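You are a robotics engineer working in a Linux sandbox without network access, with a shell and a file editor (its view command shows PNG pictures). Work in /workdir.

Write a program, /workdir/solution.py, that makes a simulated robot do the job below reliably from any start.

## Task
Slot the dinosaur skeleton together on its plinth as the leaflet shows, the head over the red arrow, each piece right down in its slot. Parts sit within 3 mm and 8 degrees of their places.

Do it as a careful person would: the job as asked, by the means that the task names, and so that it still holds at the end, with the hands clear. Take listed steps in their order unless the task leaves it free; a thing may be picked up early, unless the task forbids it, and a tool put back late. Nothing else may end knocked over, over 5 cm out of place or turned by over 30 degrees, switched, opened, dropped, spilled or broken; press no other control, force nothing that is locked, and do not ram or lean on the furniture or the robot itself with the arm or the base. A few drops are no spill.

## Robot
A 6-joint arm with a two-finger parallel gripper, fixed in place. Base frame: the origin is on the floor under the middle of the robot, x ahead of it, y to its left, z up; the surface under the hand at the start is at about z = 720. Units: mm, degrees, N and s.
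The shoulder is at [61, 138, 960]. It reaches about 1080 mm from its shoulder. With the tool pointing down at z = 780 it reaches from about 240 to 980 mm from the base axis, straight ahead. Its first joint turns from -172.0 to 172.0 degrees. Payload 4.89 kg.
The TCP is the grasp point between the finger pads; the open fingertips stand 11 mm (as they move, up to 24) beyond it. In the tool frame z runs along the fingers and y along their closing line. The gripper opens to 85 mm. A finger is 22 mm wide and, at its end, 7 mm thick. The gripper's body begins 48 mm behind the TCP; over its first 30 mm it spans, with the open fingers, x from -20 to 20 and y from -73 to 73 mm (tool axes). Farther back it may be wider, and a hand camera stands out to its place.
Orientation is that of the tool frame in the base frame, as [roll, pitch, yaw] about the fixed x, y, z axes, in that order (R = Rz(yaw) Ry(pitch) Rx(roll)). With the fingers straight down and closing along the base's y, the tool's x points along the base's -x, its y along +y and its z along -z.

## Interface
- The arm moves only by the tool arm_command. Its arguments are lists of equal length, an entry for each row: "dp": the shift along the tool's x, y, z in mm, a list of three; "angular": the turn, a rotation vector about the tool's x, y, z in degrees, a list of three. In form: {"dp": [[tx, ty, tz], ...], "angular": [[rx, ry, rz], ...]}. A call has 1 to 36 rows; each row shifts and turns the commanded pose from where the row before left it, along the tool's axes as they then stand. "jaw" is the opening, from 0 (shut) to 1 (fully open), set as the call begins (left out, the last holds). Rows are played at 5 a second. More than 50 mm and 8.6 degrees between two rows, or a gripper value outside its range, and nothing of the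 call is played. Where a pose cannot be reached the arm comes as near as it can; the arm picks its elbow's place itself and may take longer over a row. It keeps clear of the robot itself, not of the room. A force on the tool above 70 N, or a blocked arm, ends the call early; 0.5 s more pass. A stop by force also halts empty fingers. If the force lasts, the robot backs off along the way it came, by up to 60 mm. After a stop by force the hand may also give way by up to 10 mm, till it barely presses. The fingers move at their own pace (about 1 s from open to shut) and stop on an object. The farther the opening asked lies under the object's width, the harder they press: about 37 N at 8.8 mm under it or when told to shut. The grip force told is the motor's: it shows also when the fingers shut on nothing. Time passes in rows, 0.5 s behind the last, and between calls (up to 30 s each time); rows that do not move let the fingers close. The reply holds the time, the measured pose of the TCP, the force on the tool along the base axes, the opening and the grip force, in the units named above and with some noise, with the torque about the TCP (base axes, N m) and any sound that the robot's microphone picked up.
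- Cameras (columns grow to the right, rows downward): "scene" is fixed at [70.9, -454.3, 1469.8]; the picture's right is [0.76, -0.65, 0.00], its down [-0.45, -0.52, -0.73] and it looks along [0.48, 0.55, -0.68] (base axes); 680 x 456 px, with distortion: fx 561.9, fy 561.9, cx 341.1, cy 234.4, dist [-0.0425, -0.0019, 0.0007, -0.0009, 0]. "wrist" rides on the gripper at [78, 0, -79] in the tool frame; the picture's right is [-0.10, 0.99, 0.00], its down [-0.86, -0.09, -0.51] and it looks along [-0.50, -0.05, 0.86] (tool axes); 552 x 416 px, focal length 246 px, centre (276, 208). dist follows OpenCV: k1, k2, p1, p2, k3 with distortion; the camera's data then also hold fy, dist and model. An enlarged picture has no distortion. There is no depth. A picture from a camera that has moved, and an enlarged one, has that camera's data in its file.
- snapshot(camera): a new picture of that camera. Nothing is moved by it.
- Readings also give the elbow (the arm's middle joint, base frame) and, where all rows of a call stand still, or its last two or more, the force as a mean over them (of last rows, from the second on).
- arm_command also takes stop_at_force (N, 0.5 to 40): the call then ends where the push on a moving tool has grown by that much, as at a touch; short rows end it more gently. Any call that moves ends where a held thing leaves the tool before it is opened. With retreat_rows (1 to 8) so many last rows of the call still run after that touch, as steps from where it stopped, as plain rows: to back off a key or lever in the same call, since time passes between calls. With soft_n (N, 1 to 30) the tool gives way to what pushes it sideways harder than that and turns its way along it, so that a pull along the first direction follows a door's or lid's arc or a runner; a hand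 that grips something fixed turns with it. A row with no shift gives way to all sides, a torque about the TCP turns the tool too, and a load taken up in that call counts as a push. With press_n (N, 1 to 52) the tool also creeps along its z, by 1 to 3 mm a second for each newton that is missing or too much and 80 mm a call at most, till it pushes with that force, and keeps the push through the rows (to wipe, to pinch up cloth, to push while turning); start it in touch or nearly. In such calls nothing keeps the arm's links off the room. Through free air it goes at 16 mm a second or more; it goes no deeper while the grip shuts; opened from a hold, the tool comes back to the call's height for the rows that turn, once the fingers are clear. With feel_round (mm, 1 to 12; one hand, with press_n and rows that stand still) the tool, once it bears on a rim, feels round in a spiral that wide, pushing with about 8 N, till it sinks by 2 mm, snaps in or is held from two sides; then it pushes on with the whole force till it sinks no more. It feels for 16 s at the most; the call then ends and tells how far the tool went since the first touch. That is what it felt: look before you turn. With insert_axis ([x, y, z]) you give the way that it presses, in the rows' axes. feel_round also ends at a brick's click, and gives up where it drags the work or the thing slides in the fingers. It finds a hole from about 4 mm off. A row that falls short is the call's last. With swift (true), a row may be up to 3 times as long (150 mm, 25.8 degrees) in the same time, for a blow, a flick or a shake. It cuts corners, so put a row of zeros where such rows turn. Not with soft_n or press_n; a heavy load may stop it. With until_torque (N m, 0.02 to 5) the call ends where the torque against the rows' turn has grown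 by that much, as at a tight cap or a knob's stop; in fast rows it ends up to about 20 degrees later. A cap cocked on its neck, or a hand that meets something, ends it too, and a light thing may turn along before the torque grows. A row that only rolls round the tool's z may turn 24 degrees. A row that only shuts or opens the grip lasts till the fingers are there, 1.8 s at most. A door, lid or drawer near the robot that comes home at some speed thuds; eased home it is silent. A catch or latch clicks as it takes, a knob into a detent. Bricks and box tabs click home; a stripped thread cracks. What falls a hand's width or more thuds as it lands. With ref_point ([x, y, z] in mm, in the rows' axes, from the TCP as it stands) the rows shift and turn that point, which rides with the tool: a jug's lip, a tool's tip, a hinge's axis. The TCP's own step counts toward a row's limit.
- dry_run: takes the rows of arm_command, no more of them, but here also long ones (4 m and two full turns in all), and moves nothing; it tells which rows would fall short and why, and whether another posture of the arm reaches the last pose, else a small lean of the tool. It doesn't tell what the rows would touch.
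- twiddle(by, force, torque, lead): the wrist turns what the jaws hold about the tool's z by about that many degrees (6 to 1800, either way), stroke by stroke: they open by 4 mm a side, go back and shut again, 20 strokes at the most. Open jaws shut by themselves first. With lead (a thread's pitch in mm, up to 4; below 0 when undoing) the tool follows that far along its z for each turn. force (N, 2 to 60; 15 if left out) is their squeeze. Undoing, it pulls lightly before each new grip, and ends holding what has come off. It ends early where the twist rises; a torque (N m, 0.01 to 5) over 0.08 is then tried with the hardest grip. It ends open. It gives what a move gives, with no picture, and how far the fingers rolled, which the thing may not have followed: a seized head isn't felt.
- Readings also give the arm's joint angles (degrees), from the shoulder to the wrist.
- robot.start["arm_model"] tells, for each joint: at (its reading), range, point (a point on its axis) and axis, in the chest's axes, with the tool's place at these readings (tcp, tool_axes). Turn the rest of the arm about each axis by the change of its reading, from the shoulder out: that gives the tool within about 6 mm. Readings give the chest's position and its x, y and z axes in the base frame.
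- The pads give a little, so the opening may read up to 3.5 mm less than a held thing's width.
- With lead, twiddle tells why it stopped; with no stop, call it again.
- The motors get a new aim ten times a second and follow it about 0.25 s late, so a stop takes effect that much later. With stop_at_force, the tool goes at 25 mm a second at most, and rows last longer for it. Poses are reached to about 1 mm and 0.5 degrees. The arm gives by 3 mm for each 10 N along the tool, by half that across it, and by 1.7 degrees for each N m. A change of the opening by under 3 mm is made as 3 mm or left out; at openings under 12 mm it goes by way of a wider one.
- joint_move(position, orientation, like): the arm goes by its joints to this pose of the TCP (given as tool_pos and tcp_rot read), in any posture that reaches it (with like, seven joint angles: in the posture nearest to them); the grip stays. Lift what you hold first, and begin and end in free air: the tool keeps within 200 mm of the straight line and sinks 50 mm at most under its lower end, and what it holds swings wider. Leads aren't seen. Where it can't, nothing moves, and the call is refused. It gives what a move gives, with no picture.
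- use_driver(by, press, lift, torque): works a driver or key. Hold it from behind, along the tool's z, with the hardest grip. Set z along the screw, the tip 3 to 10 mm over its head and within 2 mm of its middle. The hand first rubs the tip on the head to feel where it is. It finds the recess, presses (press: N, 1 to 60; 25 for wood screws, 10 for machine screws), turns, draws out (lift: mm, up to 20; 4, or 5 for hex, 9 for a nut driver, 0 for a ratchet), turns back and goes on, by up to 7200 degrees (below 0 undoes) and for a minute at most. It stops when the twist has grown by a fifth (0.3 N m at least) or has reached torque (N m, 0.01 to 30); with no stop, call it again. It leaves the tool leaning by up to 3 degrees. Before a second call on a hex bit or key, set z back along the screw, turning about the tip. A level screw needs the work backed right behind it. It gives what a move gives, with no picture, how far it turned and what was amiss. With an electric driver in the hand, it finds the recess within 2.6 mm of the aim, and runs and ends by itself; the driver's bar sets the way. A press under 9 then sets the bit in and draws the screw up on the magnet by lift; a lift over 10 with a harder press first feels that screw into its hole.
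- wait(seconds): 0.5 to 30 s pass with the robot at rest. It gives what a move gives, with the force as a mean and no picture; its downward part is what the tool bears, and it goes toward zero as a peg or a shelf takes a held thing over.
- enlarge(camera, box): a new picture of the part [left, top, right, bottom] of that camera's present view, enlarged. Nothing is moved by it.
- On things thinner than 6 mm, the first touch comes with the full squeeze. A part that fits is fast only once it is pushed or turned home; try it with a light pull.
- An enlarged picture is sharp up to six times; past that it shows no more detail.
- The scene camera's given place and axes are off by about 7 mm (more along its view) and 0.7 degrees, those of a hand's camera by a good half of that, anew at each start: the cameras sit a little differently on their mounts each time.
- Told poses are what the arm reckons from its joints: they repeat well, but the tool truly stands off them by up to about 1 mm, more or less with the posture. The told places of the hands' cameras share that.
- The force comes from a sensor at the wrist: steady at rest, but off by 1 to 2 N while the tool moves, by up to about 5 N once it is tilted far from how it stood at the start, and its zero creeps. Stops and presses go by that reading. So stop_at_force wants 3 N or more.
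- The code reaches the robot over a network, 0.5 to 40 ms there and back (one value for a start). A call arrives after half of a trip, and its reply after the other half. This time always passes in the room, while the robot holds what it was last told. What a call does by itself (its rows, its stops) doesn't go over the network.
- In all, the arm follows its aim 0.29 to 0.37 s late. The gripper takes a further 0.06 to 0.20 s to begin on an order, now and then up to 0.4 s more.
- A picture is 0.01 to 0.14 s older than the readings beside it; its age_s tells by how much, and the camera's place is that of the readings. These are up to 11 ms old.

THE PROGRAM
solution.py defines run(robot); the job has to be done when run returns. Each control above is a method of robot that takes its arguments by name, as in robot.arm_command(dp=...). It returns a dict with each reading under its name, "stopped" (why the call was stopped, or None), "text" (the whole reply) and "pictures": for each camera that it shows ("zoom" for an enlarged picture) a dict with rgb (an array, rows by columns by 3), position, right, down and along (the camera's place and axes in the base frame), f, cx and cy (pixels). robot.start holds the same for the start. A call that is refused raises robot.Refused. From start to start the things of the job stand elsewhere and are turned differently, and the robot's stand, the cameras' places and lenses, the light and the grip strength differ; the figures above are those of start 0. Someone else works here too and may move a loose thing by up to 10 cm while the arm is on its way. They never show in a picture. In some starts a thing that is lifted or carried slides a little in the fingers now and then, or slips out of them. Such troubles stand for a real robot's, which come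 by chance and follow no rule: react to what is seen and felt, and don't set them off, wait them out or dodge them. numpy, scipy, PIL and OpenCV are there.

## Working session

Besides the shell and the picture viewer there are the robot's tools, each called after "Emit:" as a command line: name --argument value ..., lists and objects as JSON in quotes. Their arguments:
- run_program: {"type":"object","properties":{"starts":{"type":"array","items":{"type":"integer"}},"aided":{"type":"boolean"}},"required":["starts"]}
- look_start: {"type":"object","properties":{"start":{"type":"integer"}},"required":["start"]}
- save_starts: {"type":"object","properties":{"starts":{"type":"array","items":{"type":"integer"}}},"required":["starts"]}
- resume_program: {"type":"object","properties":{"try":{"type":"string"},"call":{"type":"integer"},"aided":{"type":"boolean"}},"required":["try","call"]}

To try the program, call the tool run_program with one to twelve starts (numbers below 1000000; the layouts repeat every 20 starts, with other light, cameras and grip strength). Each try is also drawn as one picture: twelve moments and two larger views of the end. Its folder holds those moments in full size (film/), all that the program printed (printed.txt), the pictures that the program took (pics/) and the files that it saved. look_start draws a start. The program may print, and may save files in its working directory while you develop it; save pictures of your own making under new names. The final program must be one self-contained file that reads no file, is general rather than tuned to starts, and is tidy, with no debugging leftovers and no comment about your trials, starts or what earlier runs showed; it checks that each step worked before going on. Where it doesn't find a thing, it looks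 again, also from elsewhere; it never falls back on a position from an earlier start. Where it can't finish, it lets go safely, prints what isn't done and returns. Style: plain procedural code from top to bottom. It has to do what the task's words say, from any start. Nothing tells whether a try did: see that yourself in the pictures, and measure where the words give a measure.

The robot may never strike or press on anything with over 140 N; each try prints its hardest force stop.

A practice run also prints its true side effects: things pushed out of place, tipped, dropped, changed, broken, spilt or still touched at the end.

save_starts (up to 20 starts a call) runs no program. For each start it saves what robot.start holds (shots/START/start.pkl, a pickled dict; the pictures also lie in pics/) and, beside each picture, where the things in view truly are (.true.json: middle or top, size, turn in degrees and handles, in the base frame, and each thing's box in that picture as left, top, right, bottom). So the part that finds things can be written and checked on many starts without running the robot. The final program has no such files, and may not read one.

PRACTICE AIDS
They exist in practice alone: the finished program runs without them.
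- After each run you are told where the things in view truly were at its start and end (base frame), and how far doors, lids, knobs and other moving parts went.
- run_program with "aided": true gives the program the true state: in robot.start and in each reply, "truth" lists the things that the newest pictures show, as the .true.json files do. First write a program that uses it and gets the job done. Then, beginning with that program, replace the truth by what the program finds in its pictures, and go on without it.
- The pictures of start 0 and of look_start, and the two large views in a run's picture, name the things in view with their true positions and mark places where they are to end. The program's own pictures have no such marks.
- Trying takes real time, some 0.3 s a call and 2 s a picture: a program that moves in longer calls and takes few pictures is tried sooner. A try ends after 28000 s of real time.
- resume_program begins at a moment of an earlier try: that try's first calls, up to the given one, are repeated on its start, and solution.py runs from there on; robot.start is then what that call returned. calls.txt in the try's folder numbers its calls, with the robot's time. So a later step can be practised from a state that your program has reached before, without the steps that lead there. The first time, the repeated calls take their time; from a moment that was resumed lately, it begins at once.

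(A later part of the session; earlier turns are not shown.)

View /workdir/tmp/m.png

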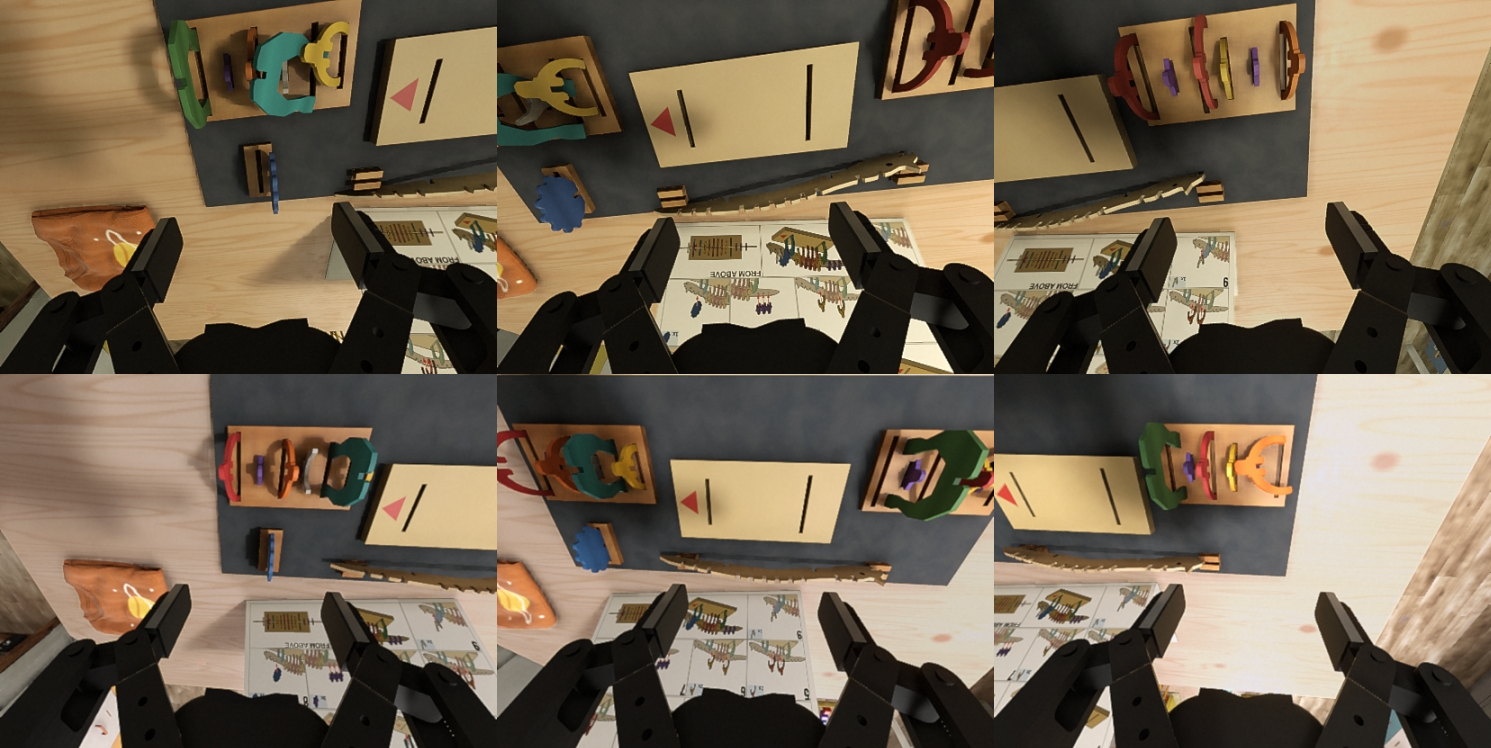

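```bash
cd /workdir && ls && ls src dev runs && wc -l src/* && cat src/00_head* src/10_models*
```

```text
__pycache__
dev
mont.py
pics
runs
shots
solution.py
src
start0
tmp
dev:
base0.py
bb.npy
bb0.py
bb1.npy
build.sh
cal0.npy
ed.py
halves.pkl
ik.py
lib.py
lint.py
mkmodels.py
note.py
outl.pkl
outl.py
outl2.py
ov.sh
plinth0.py
prof.py
rec.py
replay.py
score.py
state.py
survey0.py
t1.py
t2.py
t3.py
t4.py
t5.py
t6.py
t7.py
tr.py
vis0.py
x0.py
x1.py
x2.py

runs:
002_start0
003_start0
004_start0
005_start0
006_start0
007_start0
008_start0
008_start6
009_start13
009_start16
009_start5
009_start8
010_start5
011_start5
012_start5
013_start5
014_start5
015_start5
016_start5
017_start5
018_start5
019_start5
020_start5
021_start0
021_start13
021_start8
022_start5
022_start8
023_start5
024_start0
024_start13
024_start5
024_start8
025_start5
025_start8
026_start5
027_start0
027_start3

src:
00_head.py
10_models.py
20_geom.py
30_vision.py
40_robot.py
50_calib.py
60_find.py
70_pick.py
80_place.py
90_run.py
   10 src/00_head.py
   47 src/10_models.py
  197 src/20_geom.py
  225 src/30_vision.py
  100 src/40_robot.py
  131 src/50_calib.py
  180 src/60_find.py
   92 src/70_pick.py
  299 src/80_place.py
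   37 src/90_run.py
 1318 total
"""Slots the dinosaur skeleton together on its plinth.

Every part of the kit is a flat plate of known outline, so each is found and measured by fitting its
edges in the pictures. The plinth gives the kit's size and calibrates both cameras. Poses are 4 x 4
matrices in the base frame; units are mm, degrees and N.
"""
import cv2
import numpy as np
from scipy.spatial.transform import Rotation

# Outlines of the kit's plates in mm at nominal size. The cross pieces are symmetric: their right
# halves are given, with y up from the foot.
HALF_OUTLINES = {
    "foreleg": """
        12.5,73 21.2,53.9 19.3,30.6 16.4,17.5 16.3,1.4 17.8,0 34.1,0 35.6,1.4 35.7,17 31.7,30.7
        38.5,53.8 35.7,78.8 21.3,103.9 11.7,105.9 5.2,105.7 3.2,102.6 3.2,92.4""",
    "hind leg": """
        15.5,73.1 29.8,54 27.9,31 25,17.4 25,1.9 26.2,0 42.9,0 44.4,1.5 44.3,17.7 40.4,30.8
        47.2,54 44.4,79 26.5,104 12.7,105.9 5.2,105.9 3.2,102.9 3.2,92.6""",
    "large rib": """
        3.2,60.6 3.2,50.1 5.1,47.1 10.4,47.2 11.5,48.4 12.1,54.7 14.2,55.1 20.8,50.4 27.7,42.5
        31.8,34.9 35.2,24.6 36.9,12.5 35.9,1.3 37.1,0 43.4,0 44.7,1.4 45.4,13.9 43.7,27.8
        39.2,41.8 32.1,53.9 23.8,62.5 12.1,69.7 11.4,72.1 8.5,73 7.6,85.7 3.7,89.5""",
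    "medium rib": """
        3.2,49.9 3.2,39.5 5.1,36.5 10,36.5 11.4,37.5 11.7,42.9 14,43.7 18.8,39.9 24.2,32.7
        27.9,24.2 29.4,16.9 29.7,9.6 28.6,1.3 30.2,0 36.5,0 37.8,1.6 38.7,12.3 37.1,24.6 33.7,35.4
        27.5,46 20.7,52.8 12.1,58.4 11.4,61 8.8,62.5 7.4,74.6 4.4,78.7""",
    "small rib": """
        3.2,38.4 3.2,27.9 5.1,25 10.3,25 11.4,26 11.8,29.7 14.1,30.5 16.7,27.8 20,22.2 21.8,15.5
        21.9,8.1 20.4,1.4 21.7,0 28.3,0 29.8,1.3 30.9,11 29.9,21.3 26.2,31.6 20.9,39.2 12,46.5
        11.5,49.3 8.7,51 7.9,63.5 4,67.4""",
    "tail bone": """
        3.2,12.5 3.2,2.9 5.2,0 11.4,0 12.6,1.3 12.6,12.5 19.6,18.8 19.2,20.9 8.5,25.6 6.7,36.6
        2.8,39.5""",
    "frill": """
        3.2,14.5 3.2,2.9 5.2,0 18.5,0 19.9,2.7 25.7,6.3 31.3,11.4 35.8,17.9 38.2,24.6 42.7,26.4
        44.8,29.9 43.6,34.7 37.9,37.9 36.7,41.8 39.6,46.2 38.6,51 34.2,53.4 29.3,52.1 25.2,56.4
        24.7,62.3 21.1,65.2 16.8,64.8 13.8,62 6.5,63.7 5,67.2 1.5,69.4""",
    "horns": """
        3.2,12.3 3.2,2.8 5.1,0 13.2,0 15.2,17 23.8,32.3 25.7,52.2 24.7,53.2 21.3,53.3 14.7,35.6
        5.5,27.5""",
}
# The backbone has x toward the head and its origin midway between the ends of its two leg slots.
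BACKBONE_OUTLINE = """
    -207.2,-27.8 -206.2,-28.8 -182.6,-28.8 -142.3,-20.6 -106.4,-14.3 -82.2,-13.5 -80.2,-10.4
    -80.2,0.1 -73.9,0.1 -73.9,-9.8 -72.7,-12.4 -39.2,-4.8 -0.1,1 39.1,-4.8 72.7,-12.4 73.9,-10.4
    73.9,0 80.1,0 80.3,-10.6 82.1,-13.3 102,-13.4 125.8,-25 148.5,-28.8 182.8,-28.9 188.5,-22.1
    176.3,-17.6 176.5,-15.4 187.3,-15.6 195.7,-20.3 197.8,-19.5 195.2,-6 182.8,5.7 179.4,25.7
    177.8,26 170.3,10.7 163.5,9.8 149,16.5 141.4,17.7 140,15.6 139.9,6.6 133.5,6.7 133.5,15.3
    131.2,19.1 125.1,20.1 115,19.7 113,16.9 112.9,8 106.6,8 106.6,16.7 104.8,19.2 100,19.3 78,21.9
    57.1,26.9 56.3,25.4 56.2,16.8 49.9,16.7 49.7,25.1 47.2,29.5 36.9,32.1 35.1,29.8 34.9,20.9
    28.7,20.9 28.6,29.6 26.2,33 15.5,34.2 14,31.9 13.9,23 7.7,23 7.5,32.1 5.7,34.8 -0.1,35.2
    -5.5,34.9 -7.2,32.3 -7,23.3 -13.3,23.3 -13.5,32 -15.3,34.4 -26.3,33.6 -28.4,30.4 -28.6,21.8
    -34.9,21.7 -35.2,30.5 -36.5,33 -47.5,30.7 -49.6,26.7 -49.8,18.1 -56.2,17.9 -56,26.3 -57.3,28.4
    -75.9,24.6 -98.1,18.4 -100.7,14 -100.9,5.6 -107.2,5.5 -107.2,13.6 -109.5,15.5 -123.5,11.4
    -126,6.3 -126,-1.9 -132.4,-1.8 -132.3,6.6 -133.5,8.4 -148.5,3.8 -150.9,-1.5 -150.9,-9.9
    -157.5,-9.9 -157.5,-1.1 -158.5,0.3 -182.7,-7.7 -207.1,-23.1"""
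```

```bash
cd /workdir && cat src/20_geom* src/30_vision*
```

```text
THICKNESS = 5.97
PLINTH_SIZE = (260.0, 120.3, 19.4)
PLINTH_SLOTS = ((77.0, 6.4, 71.9), (-77.0, 6.4, 89.2))  # place along the plinth, width, length
ARROW = ((95.7, -19.1), (124.4, 0.0), (95.7, 19.1))
PLINTH_SLOT_DEPTH = 13.2
LEGS, LEG_PLACE = ("foreleg", "hind leg"), 77.0
JOINT_DEPTH = 27.0  # how far two slotted plates slide into one another, at most
# The leaflet's order, with each piece's place along the skeleton.
STEPS = (("foreleg", 77.0), ("hind leg", -77.0), ("backbone", 0.0), ("large rib", -10.3),
         ("large rib", 10.7), ("medium rib", -31.8), ("medium rib", 31.8), ("small rib", -52.9),
         ("small rib", 53.0), ("tail bone", -104.0), ("tail bone", -129.2), ("tail bone", -154.2),
         ("frill", 109.8), ("horns", 136.7))
# Where the fingertips may take each kind of piece, in its outline's axes.
GRIPS = {"foreleg": [(0, 80)], "hind leg": [(0, 80)], "backbone": [(15, 7)],
         "large rib": [(0, 76.5)], "medium rib": [(0, 66)], "small rib": [(0, 55)],
         "tail bone": [(0, 28.5)], "frill": [(0, 44)], "horns": [(14, 30), (-14, 30)]}
PLINTH_TOP_GUESS = 746.0
RACK_HEIGHT = 17.0
SKELETON_HEIGHT = 160.0
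ARM_GIVE = 0.4  # mm for each newton along the tool
ROCKING_TORQUE = 140.0  # N mm about a leg, from which on the backbone may lift off the other
COLOURS = {  # hue from, hue to, saturation from, saturation to
    "foreleg": (130, 195, 0.25, 1), "hind leg": (62, 128, 0.3, 1), "backbone": (22, 55, 0.2, 0.8),
    "large rib": (-20, 20, 0.5, 1), "medium rib": (10, 35, 0.6, 1), "small rib": (31, 60, 0.6, 1),
    "tail bone": (250, 340, 0.25, 1), "frill": (195, 245, 0.25, 1), "horns": (10, 80, 0.04, 0.5),
}
# The grid over the board on which loose pieces are looked for, in the work frame.
GRID_CORNER, GRID_CELL, GRID_SIZE = (-210, -480, 0), 3.0, (150, 321, 40)

X, Y, Z = np.eye(3)


# ---------------------------------------------------------------- poses

def pose(axes=np.eye(3), origin=(0, 0, 0)):
    matrix = np.eye(4)
    matrix[:3, :3], matrix[:3, 3] = axes, origin
    return matrix


def shift(*vector):
    return pose(origin=vector)


def turn(vector):
    return pose(Rotation.from_rotvec(vector, degrees=True).as_matrix())


def inverse(matrix):
    return pose(matrix[:3, :3].T, -matrix[:3, :3].T @ matrix[:3, 3])


def apply(matrix, points):
    return np.asarray(points) @ matrix[:3, :3].T + matrix[:3, 3]


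def turn_of(matrix):
    return Rotation.from_matrix(matrix[:3, :3]).as_rotvec(degrees=True)


def nudged(matrix, change, pivot=np.zeros(3)):
    """The pose shifted by change[:3] and turned by change[3:] about a pivot, in its own axes."""
    return matrix @ shift(*(pivot + change[:3])) @ turn(change[3:]) @ shift(*-pivot)


def unit(vectors):
    return vectors / np.maximum(np.linalg.norm(vectors, axis=-1, keepdims=True), 1e-9)


def heading(vector):
    return np.degrees(np.arctan2(vector[1], vector[0]))


def wrapped(angle):
    return (angle + 180) % 360 - 180


def pointing_down(position, yaw):
    """A tool pose with the fingers down; the hand camera then looks toward the heading yaw."""
    return shift(*position) @ turn(yaw * Z) @ pose(np.diag([-1.0, 1.0, -1.0]))


# ---------------------------------------------------------------- shapes

def parse_outline(text):
    return np.array([pair.split(",") for pair in text.split()], float)


def rectangle(middle_x, length, width):
    return np.array([(-1, -1), (1, -1), (1, 1), (-1, 1)]) * (length / 2, width / 2) + (middle_x, 0)


def inside(shape, points):
    """Which of the points (x, y) lie within a plate's outline."""
    a, b = shape["sides"]
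    x, y = points[:, :1], points[:, 1:2]
    spans = (a[:, 1] > y) != (b[:, 1] > y)
    cut = a[:, 0] + (y - a[:, 1]) * (b[:, 0] - a[:, 0]) / (b[:, 1] - a[:, 1] + 1e-12)
    return (spans & (x < cut)).sum(1) % 2 == 1


def crossings(kind, x):
    """The heights at which a piece's outline crosses the vertical at x."""
    a, b = KIT[kind]["sides"]
    spans = (a[:, 0] > x) != (b[:, 0] > x)
    a, b = a[spans], b[spans]
    return a[:, 1] + (x - a[:, 0]) * (b[:, 1] - a[:, 1]) / (b[:, 0] - a[:, 0])


def make_shape(loops, thickness, marks=(), spacing=1.5, bevel=0.14):
    """A plate between z = -thickness / 2 and +thickness / 2, with sample points on its edges.

    The first loop runs anticlockwise and holes clockwise; marks are printed on the +z face. An edge
    sample is a point, its tangent and the normals of the two faces that meet there.
    """
    half, edges = thickness / 2, []
    for number, loop in enumerate([*loops, *marks]):
        corners = np.c_[loop, np.zeros(len(loop))]
        sides = np.roll(corners, -1, 0) - corners
        normals = np.cross(unit(sides), Z)
        for corner, side, normal, before in zip(corners, sides, normals, np.roll(normals, 1, 0)):
            count = round(np.linalg.norm(side) / spacing)
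            for point in corner + np.outer((np.arange(count) + 0.5) / max(count, 1), side):
                if number >= len(loops):
                    edges.append((point + half * Z, unit(side), Z, Z))
                else:
                    edges += [(point + half * face - bevel * (face + normal), unit(side), face,
                               normal) for face in (Z, -Z)]
            if number < len(loops) and np.cross(before, normal)[2] > 0:
                edges += [(corner + z * half * Z, Z, before, normal) for z in (-0.4, 0.4)]
    shape = {"half": half, "edges": np.array(edges), "outline": loops[0],
             "sides": (np.vstack(loops), np.vstack([np.roll(loop, -1, 0) for loop in loops])),
             "low": loops[0].min(0), "high": loops[0].max(0)}
    points = np.random.default_rng(0).uniform(shape["low"], shape["high"], (1500, 2))
    deep = np.all([inside(shape, points + 1.5 * way[:2]) for way in (X, -X, Y, -Y)], 0)
    shape["face"] = np.c_[points, np.zeros(len(points))][deep][:150]
    return shape


def make_kit():
    kit = {"backbone": make_shape([parse_outline(BACKBONE_OUTLINE)], THICKNESS, spacing=2.0)}
    for kind, text in HALF_OUTLINES.items():
        right = parse_outline(text)
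        kit[kind] = make_shape([np.vstack([right, right[::-1] * (-1, 1)])], THICKNESS)
    slots = [rectangle(*slot)[::-1] for slot in PLINTH_SLOTS]
    kit["plinth"] = make_shape([rectangle(0, *PLINTH_SIZE[:2]), *slots], PLINTH_SIZE[2],
                               [np.array(ARROW)], spacing=3.0, bevel=0)
    return kit


KIT = make_kit()


def hidden_by(shape, placing, points, eye):
    """Which points a plate hides from the eye; placing maps the plate's axes to the base frame."""
    back = np.linalg.inv(placing)
    start = apply(back, points)
    ray = apply(back, eye) - start + 1e-9
    bounds = np.array([[*shape["low"] - 1, -shape["half"]], [*shape["high"] + 1, shape["half"]]])
    cuts = (bounds[:, None] - start) / ray
    near, far = np.maximum(cuts.min(0).max(1), 0), np.minimum(cuts.max(0).min(1), 1)
    hidden = near < far
    if hidden.any():
        first = (start + ray * near[:, None])[hidden, :2]
        run = (ray * (far - near)[:, None])[hidden, None, :2]
        a, b = shape["sides"]
        side, gap = b - a, a - first[:, None]
        cross = run[..., 0] * side[:, 1] - run[..., 1] * side[:, 0] + 1e-12
        on_run = (gap[..., 0] * side[:, 1] - gap[..., 1] * side[:, 0]) / cross
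        on_side = (gap[..., 0] * run[..., 1] - gap[..., 1] * run[..., 0]) / cross
        crossed = (abs(on_run - 0.5) < 0.5) & (abs(on_side - 0.5) < 0.5)
        hidden[hidden] = crossed.any(1) | inside(shape, first)
    return hidden


def fingertip_reach(opening):
    """How far the fingertips stand beyond the TCP: they swing on links as the jaws open."""
    return np.sqrt(57.2 ** 2 - (opening / 2 - 5.5) ** 2) - 33.0


def hand_plates(tool, opening, margin):
    """The gripper as a few plates, each with its placing."""
    side = opening / 2 - 0.3 * margin
    tip = fingertip_reach(opening) + margin
    pad, finger = side + 7 + 1.3 * margin, side + 13.5 + 1.3 * margin
    parts = [([(side, tip), (side, tip - 39), (pad, tip - 39), (pad, tip)], 22),
             ([(pad, tip - 6), (pad, tip - 45), (finger, tip - 45), (finger, tip - 8)], 16),
             ([(side, tip - 38), (3, -95), (21, -95), (finger + 1, tip - 38)], 39),
             ([(finger, tip - 38), (30, -90), (side + 62, -70), (side + 31, tip - 46)], 27),
             ([(0, -48), (0, -300), (45, -300), (45, -80), (22, -48)], 42),
             ([(0, -90), (0, -300), (45, -300), (45, -90)], 90)]
    return [({"half": width / 2 + margin, "low": np.min(loop, 0), "high": np.max(loop, 0),
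              "sides": (np.array(loop), np.roll(loop, -1, 0))},
             tool @ pose(np.c_[way * Y, Z, way * X]))
            for loop, width in parts for way in (1, -1)]


# ---------------------------------------------------------------- pictures

def told_pose(picture):
    u, _, v = np.linalg.svd(np.array([picture[axis] for axis in ("right", "down", "along")]).T)
    return pose(u @ v, picture["position"])


def make_view(picture, mount, tool, opening):
    """A picture with what is needed to measure in it; mount corrects its camera's told pose."""
    rgb = np.asarray(picture["rgb"], np.float32)
    tone = cv2.GaussianBlur(60 * np.log(rgb + 45), (0, 0), 0.8)
    noise = np.median(np.linalg.norm(tone[:, 2:] - tone[:, :-2], axis=2)) / 2
    return {"rgb": rgb, "tone": tone, "noise": max(noise, 0.15), "told": told_pose(picture),
            "mount": mount, "f": picture["f"], "tool": tool,
            "centre": np.array([picture["cx"], picture["cy"]]) - 0.5,
            "hand": hand_plates(tool, opening, 1.5)}


def camera_pose(view):
    return view["told"] @ view["mount"]["pose"]


def project(view, points):
    """Pixels and depths of points in the base frame."""
    seen = apply(inverse(camera_pose(view)), points)
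    depth = np.maximum(seen[..., 2], 1.0)
    return seen[..., :2] / depth[..., None] * view["f"] + view["centre"], depth


def in_picture(view, pixels, margin=3):
    rows, columns = view["rgb"].shape[:2]
    return ((pixels >= margin) & (pixels < (columns - 1 - margin, rows - 1 - margin))).all(-1)


def read_pixels(image, pixels):
    pixels = pixels.astype(np.float32)
    return cv2.remap(image, pixels[..., 0], pixels[..., 1], cv2.INTER_LINEAR,
                     borderMode=cv2.BORDER_REPLICATE)


def look_up(image, pixels, *layer):
    """The values at the nearest pixels; the border's stand for all that lie outside."""
    columns = np.clip(pixels[..., 0] + 0.5, 0, image.shape[1] - 1).astype(int)
    rows = np.clip(pixels[..., 1] + 0.5, 0, image.shape[0] - 1).astype(int)
    return image[(rows, columns, *layer)]


def direction_bin(x, y):
    return np.round(np.arctan2(y, x) * 12 / np.pi).astype(int) % 12


def edge_distances(view):
    """For twelve directions of an edge's normal, each pixel's distance to such an edge."""
    if "distances" not in view:
        dx, dy = (cv2.Sobel(view["tone"], cv2.CV_32F, *way) / 8 for way in ((1, 0), (0, 1)))
        xx, yy, xy = (dx * dx).sum(2), (dy * dy).sum(2), (dx * dy).sum(2)
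        angle = np.arctan2(2 * xy, xx - yy) / 2
        strength = 20 * np.sqrt(np.hypot(xx - yy, 2 * xy)) / view["noise"]
        gx, gy = strength * np.cos(angle), strength * np.sin(angle)
        edges = cv2.Canny(gx.astype(np.int16), gy.astype(np.int16), 55, 90, L2gradient=True) > 0
        bins = direction_bin(gx, gy)
        layers = [~(edges & ((bins - k + 1) % 12 <= 2)) for k in range(12)]
        distances = np.dstack([cv2.distanceTransform(layer.astype(np.uint8), cv2.DIST_L2, 3)
                               for layer in layers])
        distances[[0, -1]] = distances[:, [0, -1]] = 200
        view["distances"] = np.minimum(distances, 200).astype(np.float16)
    return view["distances"]


# ---------------------------------------------------------------- fitting plates to pictures

def placing_of(job, body, view):
    """Maps a body's nominal outline to the base frame. A held body's pose is in the tool frame."""
    place = view["tool"] @ body["pose"] if body.get("held") else body["pose"]
    return place @ np.diag([job["scale"]] * 3 + [1])


def unhidden(job, body, view, points):
    """Which points of a body lie in the picture, clear of the hand and of all known bodies."""
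    eye = camera_pose(view)[:3, 3]
    clear = in_picture(view, project(view, points)[0])
    if not body.get("held"):
        clear &= points[:, 2] > body.get("hidden below", -np.inf)
    bodies = [body] + [other for other in job["bodies"]
                       if other is not body and not other["kind"] == body["kind"] == "plinth"]
    plates = [(KIT[other["kind"]], placing_of(job, other, view)) for other in bodies]
    for shape, placing in plates + view["hand"]:
        clear[clear] = ~hidden_by(shape, placing, points[clear], eye)
    return clear


def visible_edges(job, body, view):
    """A body's edge samples that show in a view: points, pixels, normals, depths, silhouette."""
    placing = placing_of(job, body, view)
    points, tangents, first, second = KIT[body["kind"]]["edges"].transpose(1, 0, 2)
    to_eye = unit(apply(np.linalg.inv(placing), camera_pose(view)[:3, 3]) - points)
    facing = np.c_[(to_eye * first).sum(1), (to_eye * second).sum(1)]
    silhouette = facing[:, 0] * facing[:, 1] < 0
    pixels, depth = project(view, apply(placing, points))
    along = project(view, apply(placing, points + tangents))[0] - pixels
    per_mm = view["f"] / depth
    narrowest = facing.min(1) * 2 * KIT[body["kind"]]["half"] * per_mm
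    keep = silhouette | ((narrowest > 3) & (tangents[:, 2] == 0))
    keep &= np.linalg.norm(along, axis=1) > 0.3 * per_mm
    if body["kind"] == "plinth":
        keep &= first[:, 2] > 0
    keep[keep] = unhidden(job, body, view, apply(placing, points + 0.25 * (first + second))[keep])
    normals = unit(along[:, ::-1] * (1, -1))
    return points[keep], pixels[keep], normals[keep], depth[keep], silhouette[keep]


def match_edges(job, body, view, reach):
    """Pairs each visible edge sample with the likeliest edge within reach pixels of it."""
    points, pixels, normals, _, silhouette = visible_edges(job, body, view)
    offsets, found = np.zeros(len(points)), np.zeros(len(points), bool)
    if len(points):
        steps = np.arange(-reach - 1, reach + 1.01, 0.5)
        line = pixels[:, None] + normals[:, None] * steps[:, None]
        along = (normals[:, ::-1] * (1, -1))[:, None]
        profile = sum(read_pixels(view["tone"], line + k * along) for k in (-1.5, 0, 1.5)) / 3
        slope = np.linalg.norm(profile[:, 2:] - profile[:, :-2], axis=2)
        left, middle, right = slope[:, :-2], slope[:, 1:-1], slope[:, 2:]
        peaks = (middle > left) & (middle >= right) & (middle > 2.2 * view["noise"])
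        merit = peaks * np.sqrt(middle) * np.exp(-(steps[2:-2] / reach) ** 2)
        best = np.arange(len(points)), merit.argmax(1)
        bend = np.minimum((left - 2 * middle + right)[best], -1e-6)
        offsets, found = steps[2:-2][best[1]] + 0.25 * (left - right)[best] / bend, peaks[best]
    return {"body": body, "view": view, "points": points[found], "normals": normals[found],
            "pixels": (pixels + normals * offsets[:, None])[found],
            "offsets": np.where(found, offsets, np.inf), "silhouette": silhouette}


def free(node, spread, pivot=np.zeros(3)):
    """Frees a body's or a mount's pose for a fit, with the expected error in its own axes."""
    return {"node": node, "start": node["pose"].copy(), "spread": np.array(spread, float),
            "pivot": np.array(pivot, float)}


def solve(job, matches, freedoms, softness=1.0, fit_scale=False):
    """Robust least squares on matched edges; changes the freed poses and, if asked, the scale."""
    size = 6 * len(freedoms) + 1
    prior = np.r_[np.concatenate([f["spread"] for f in freedoms]), 0.05 if fit_scale else 1e-7]
    for _ in range(4):
        normal = np.diag(prior ** -2)
        pull = np.zeros(size)
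        for k, freedom in enumerate(freedoms):
            moved, pivot = inverse(freedom["start"]) @ freedom["node"]["pose"], freedom["pivot"]
            pull[6 * k:6 * k + 6] = -np.r_[apply(moved, pivot) - pivot, turn_of(moved)]
        pull = normal @ pull
        for match in matches:
            body, view, normals = match["body"], match["view"], match["normals"]
            to_camera = inverse(camera_pose(view)) @ placing_of(job, body, view)
            seen = apply(to_camera, match["points"])
            ray, per_mm = seen[:, :2] / seen[:, 2:], view["f"] / seen[:, 2]
            error = ((match["pixels"] - ray * view["f"] - view["centre"]) * normals).sum(1)
            in_camera = np.c_[normals, -(normals * ray).sum(1)] * per_mm[:, None]
            in_body = in_camera @ to_camera[:3, :3] / job["scale"]
            rows = np.zeros((len(error), size))
            rows[:, -1] = (in_body * match["points"]).sum(1)
            for k, freedom in enumerate(freedoms):
                if freedom["node"] is body:
                    arm = match["points"] * job["scale"] - freedom["pivot"]
                    rows[:, 6 * k:6 * k + 6] = np.c_[in_body, np.radians(np.cross(arm, in_body))]
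                elif freedom["node"] is view["mount"]:
                    twist = np.radians(np.cross(seen, in_camera))
                    rows[:, 6 * k:6 * k + 6] = -np.c_[in_camera, twist]
            noise = np.hypot(0.4, 0.1 * per_mm) * softness
            weight = 1 / (noise ** 2 + error ** 2) / 4
            normal += rows.T @ (rows * weight[:, None])
            pull += rows.T @ (weight * error)
        change = np.linalg.solve(normal, pull)
        job["scale"] += change[-1]
        for k, freedom in enumerate(freedoms):
            node = freedom["node"]
            node["pose"] = nudged(node["pose"], change[6 * k:6 * k + 6], freedom["pivot"])
    return np.linalg.inv(normal)


def refine(job, bodies, views, freedoms, reaches=(4, 3, 2, 2), fit_scale=False):
    for reach in reaches:
        matches = [match_edges(job, body, view, reach) for body in bodies for view in views]
        covariance = solve(job, matches, freedoms, reach / 2, fit_scale)
    return covariance


def support(job, body, views):
    """The share of a body's visible edge samples that lie on edges in the pictures."""
    hits = total = 0
    for view in views:
        depth = project(view, placing_of(job, body, view)[:3, 3])[1]
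        match = match_edges(job, body, view, 2)
        weight = np.where(match["silhouette"], 1.0, 0.4)
        hits += weight[abs(match["offsets"]) < np.hypot(0.8, 0.2 * view["f"] / depth)].sum()
        total += weight.sum()
    return hits / (total + 5)


def align(job, body, views, span, pivot=np.zeros(3), count=3000):
    """Moves a body, by up to span in its own axes, to where its edges best meet the pictures'."""
    random, span = np.random.default_rng(0), np.array(span, float)
    samples = []
    for view in views:
        points, _, normals, depth, _ = visible_edges(job, body, view)
        if len(points) > 10:
            some = random.permutation(len(points))[:160]
            samples.append((view, points[some] * job["scale"] - pivot,
                            direction_bin(*normals[some].T), view["f"] / depth.mean()))
    if not samples:
        return
    best = np.zeros((1, 6))
    for share in (1, 0.3, 0.12, 0.05):
        changes = best[random.integers(len(best), size=count)]
        changes = np.vstack([best, changes + share * span * random.uniform(-1, 1, (count, 6))])
        turns = Rotation.from_rotvec(changes[:, 3:], degrees=True).as_matrix()
        cost = 0
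        for view, points, bins, per_mm in samples:
            moved = points @ turns.transpose(0, 2, 1) + (changes[:, :3] + pivot)[:, None]
            pixels = project(view, apply(placing_of(job, body, view), moved / job["scale"]))[0]
            cap = 1.5 + 0.3 * share * span[:3].max() * per_mm
            gaps = look_up(edge_distances(view), pixels, bins).astype(np.float32)
            cost = cost + np.minimum(gaps / cap, 1).sum(1)
        best = changes[np.argsort(cost)[:round(30 * share) + 2]]
    body["pose"] = nudged(body["pose"], best[0], pivot)
```

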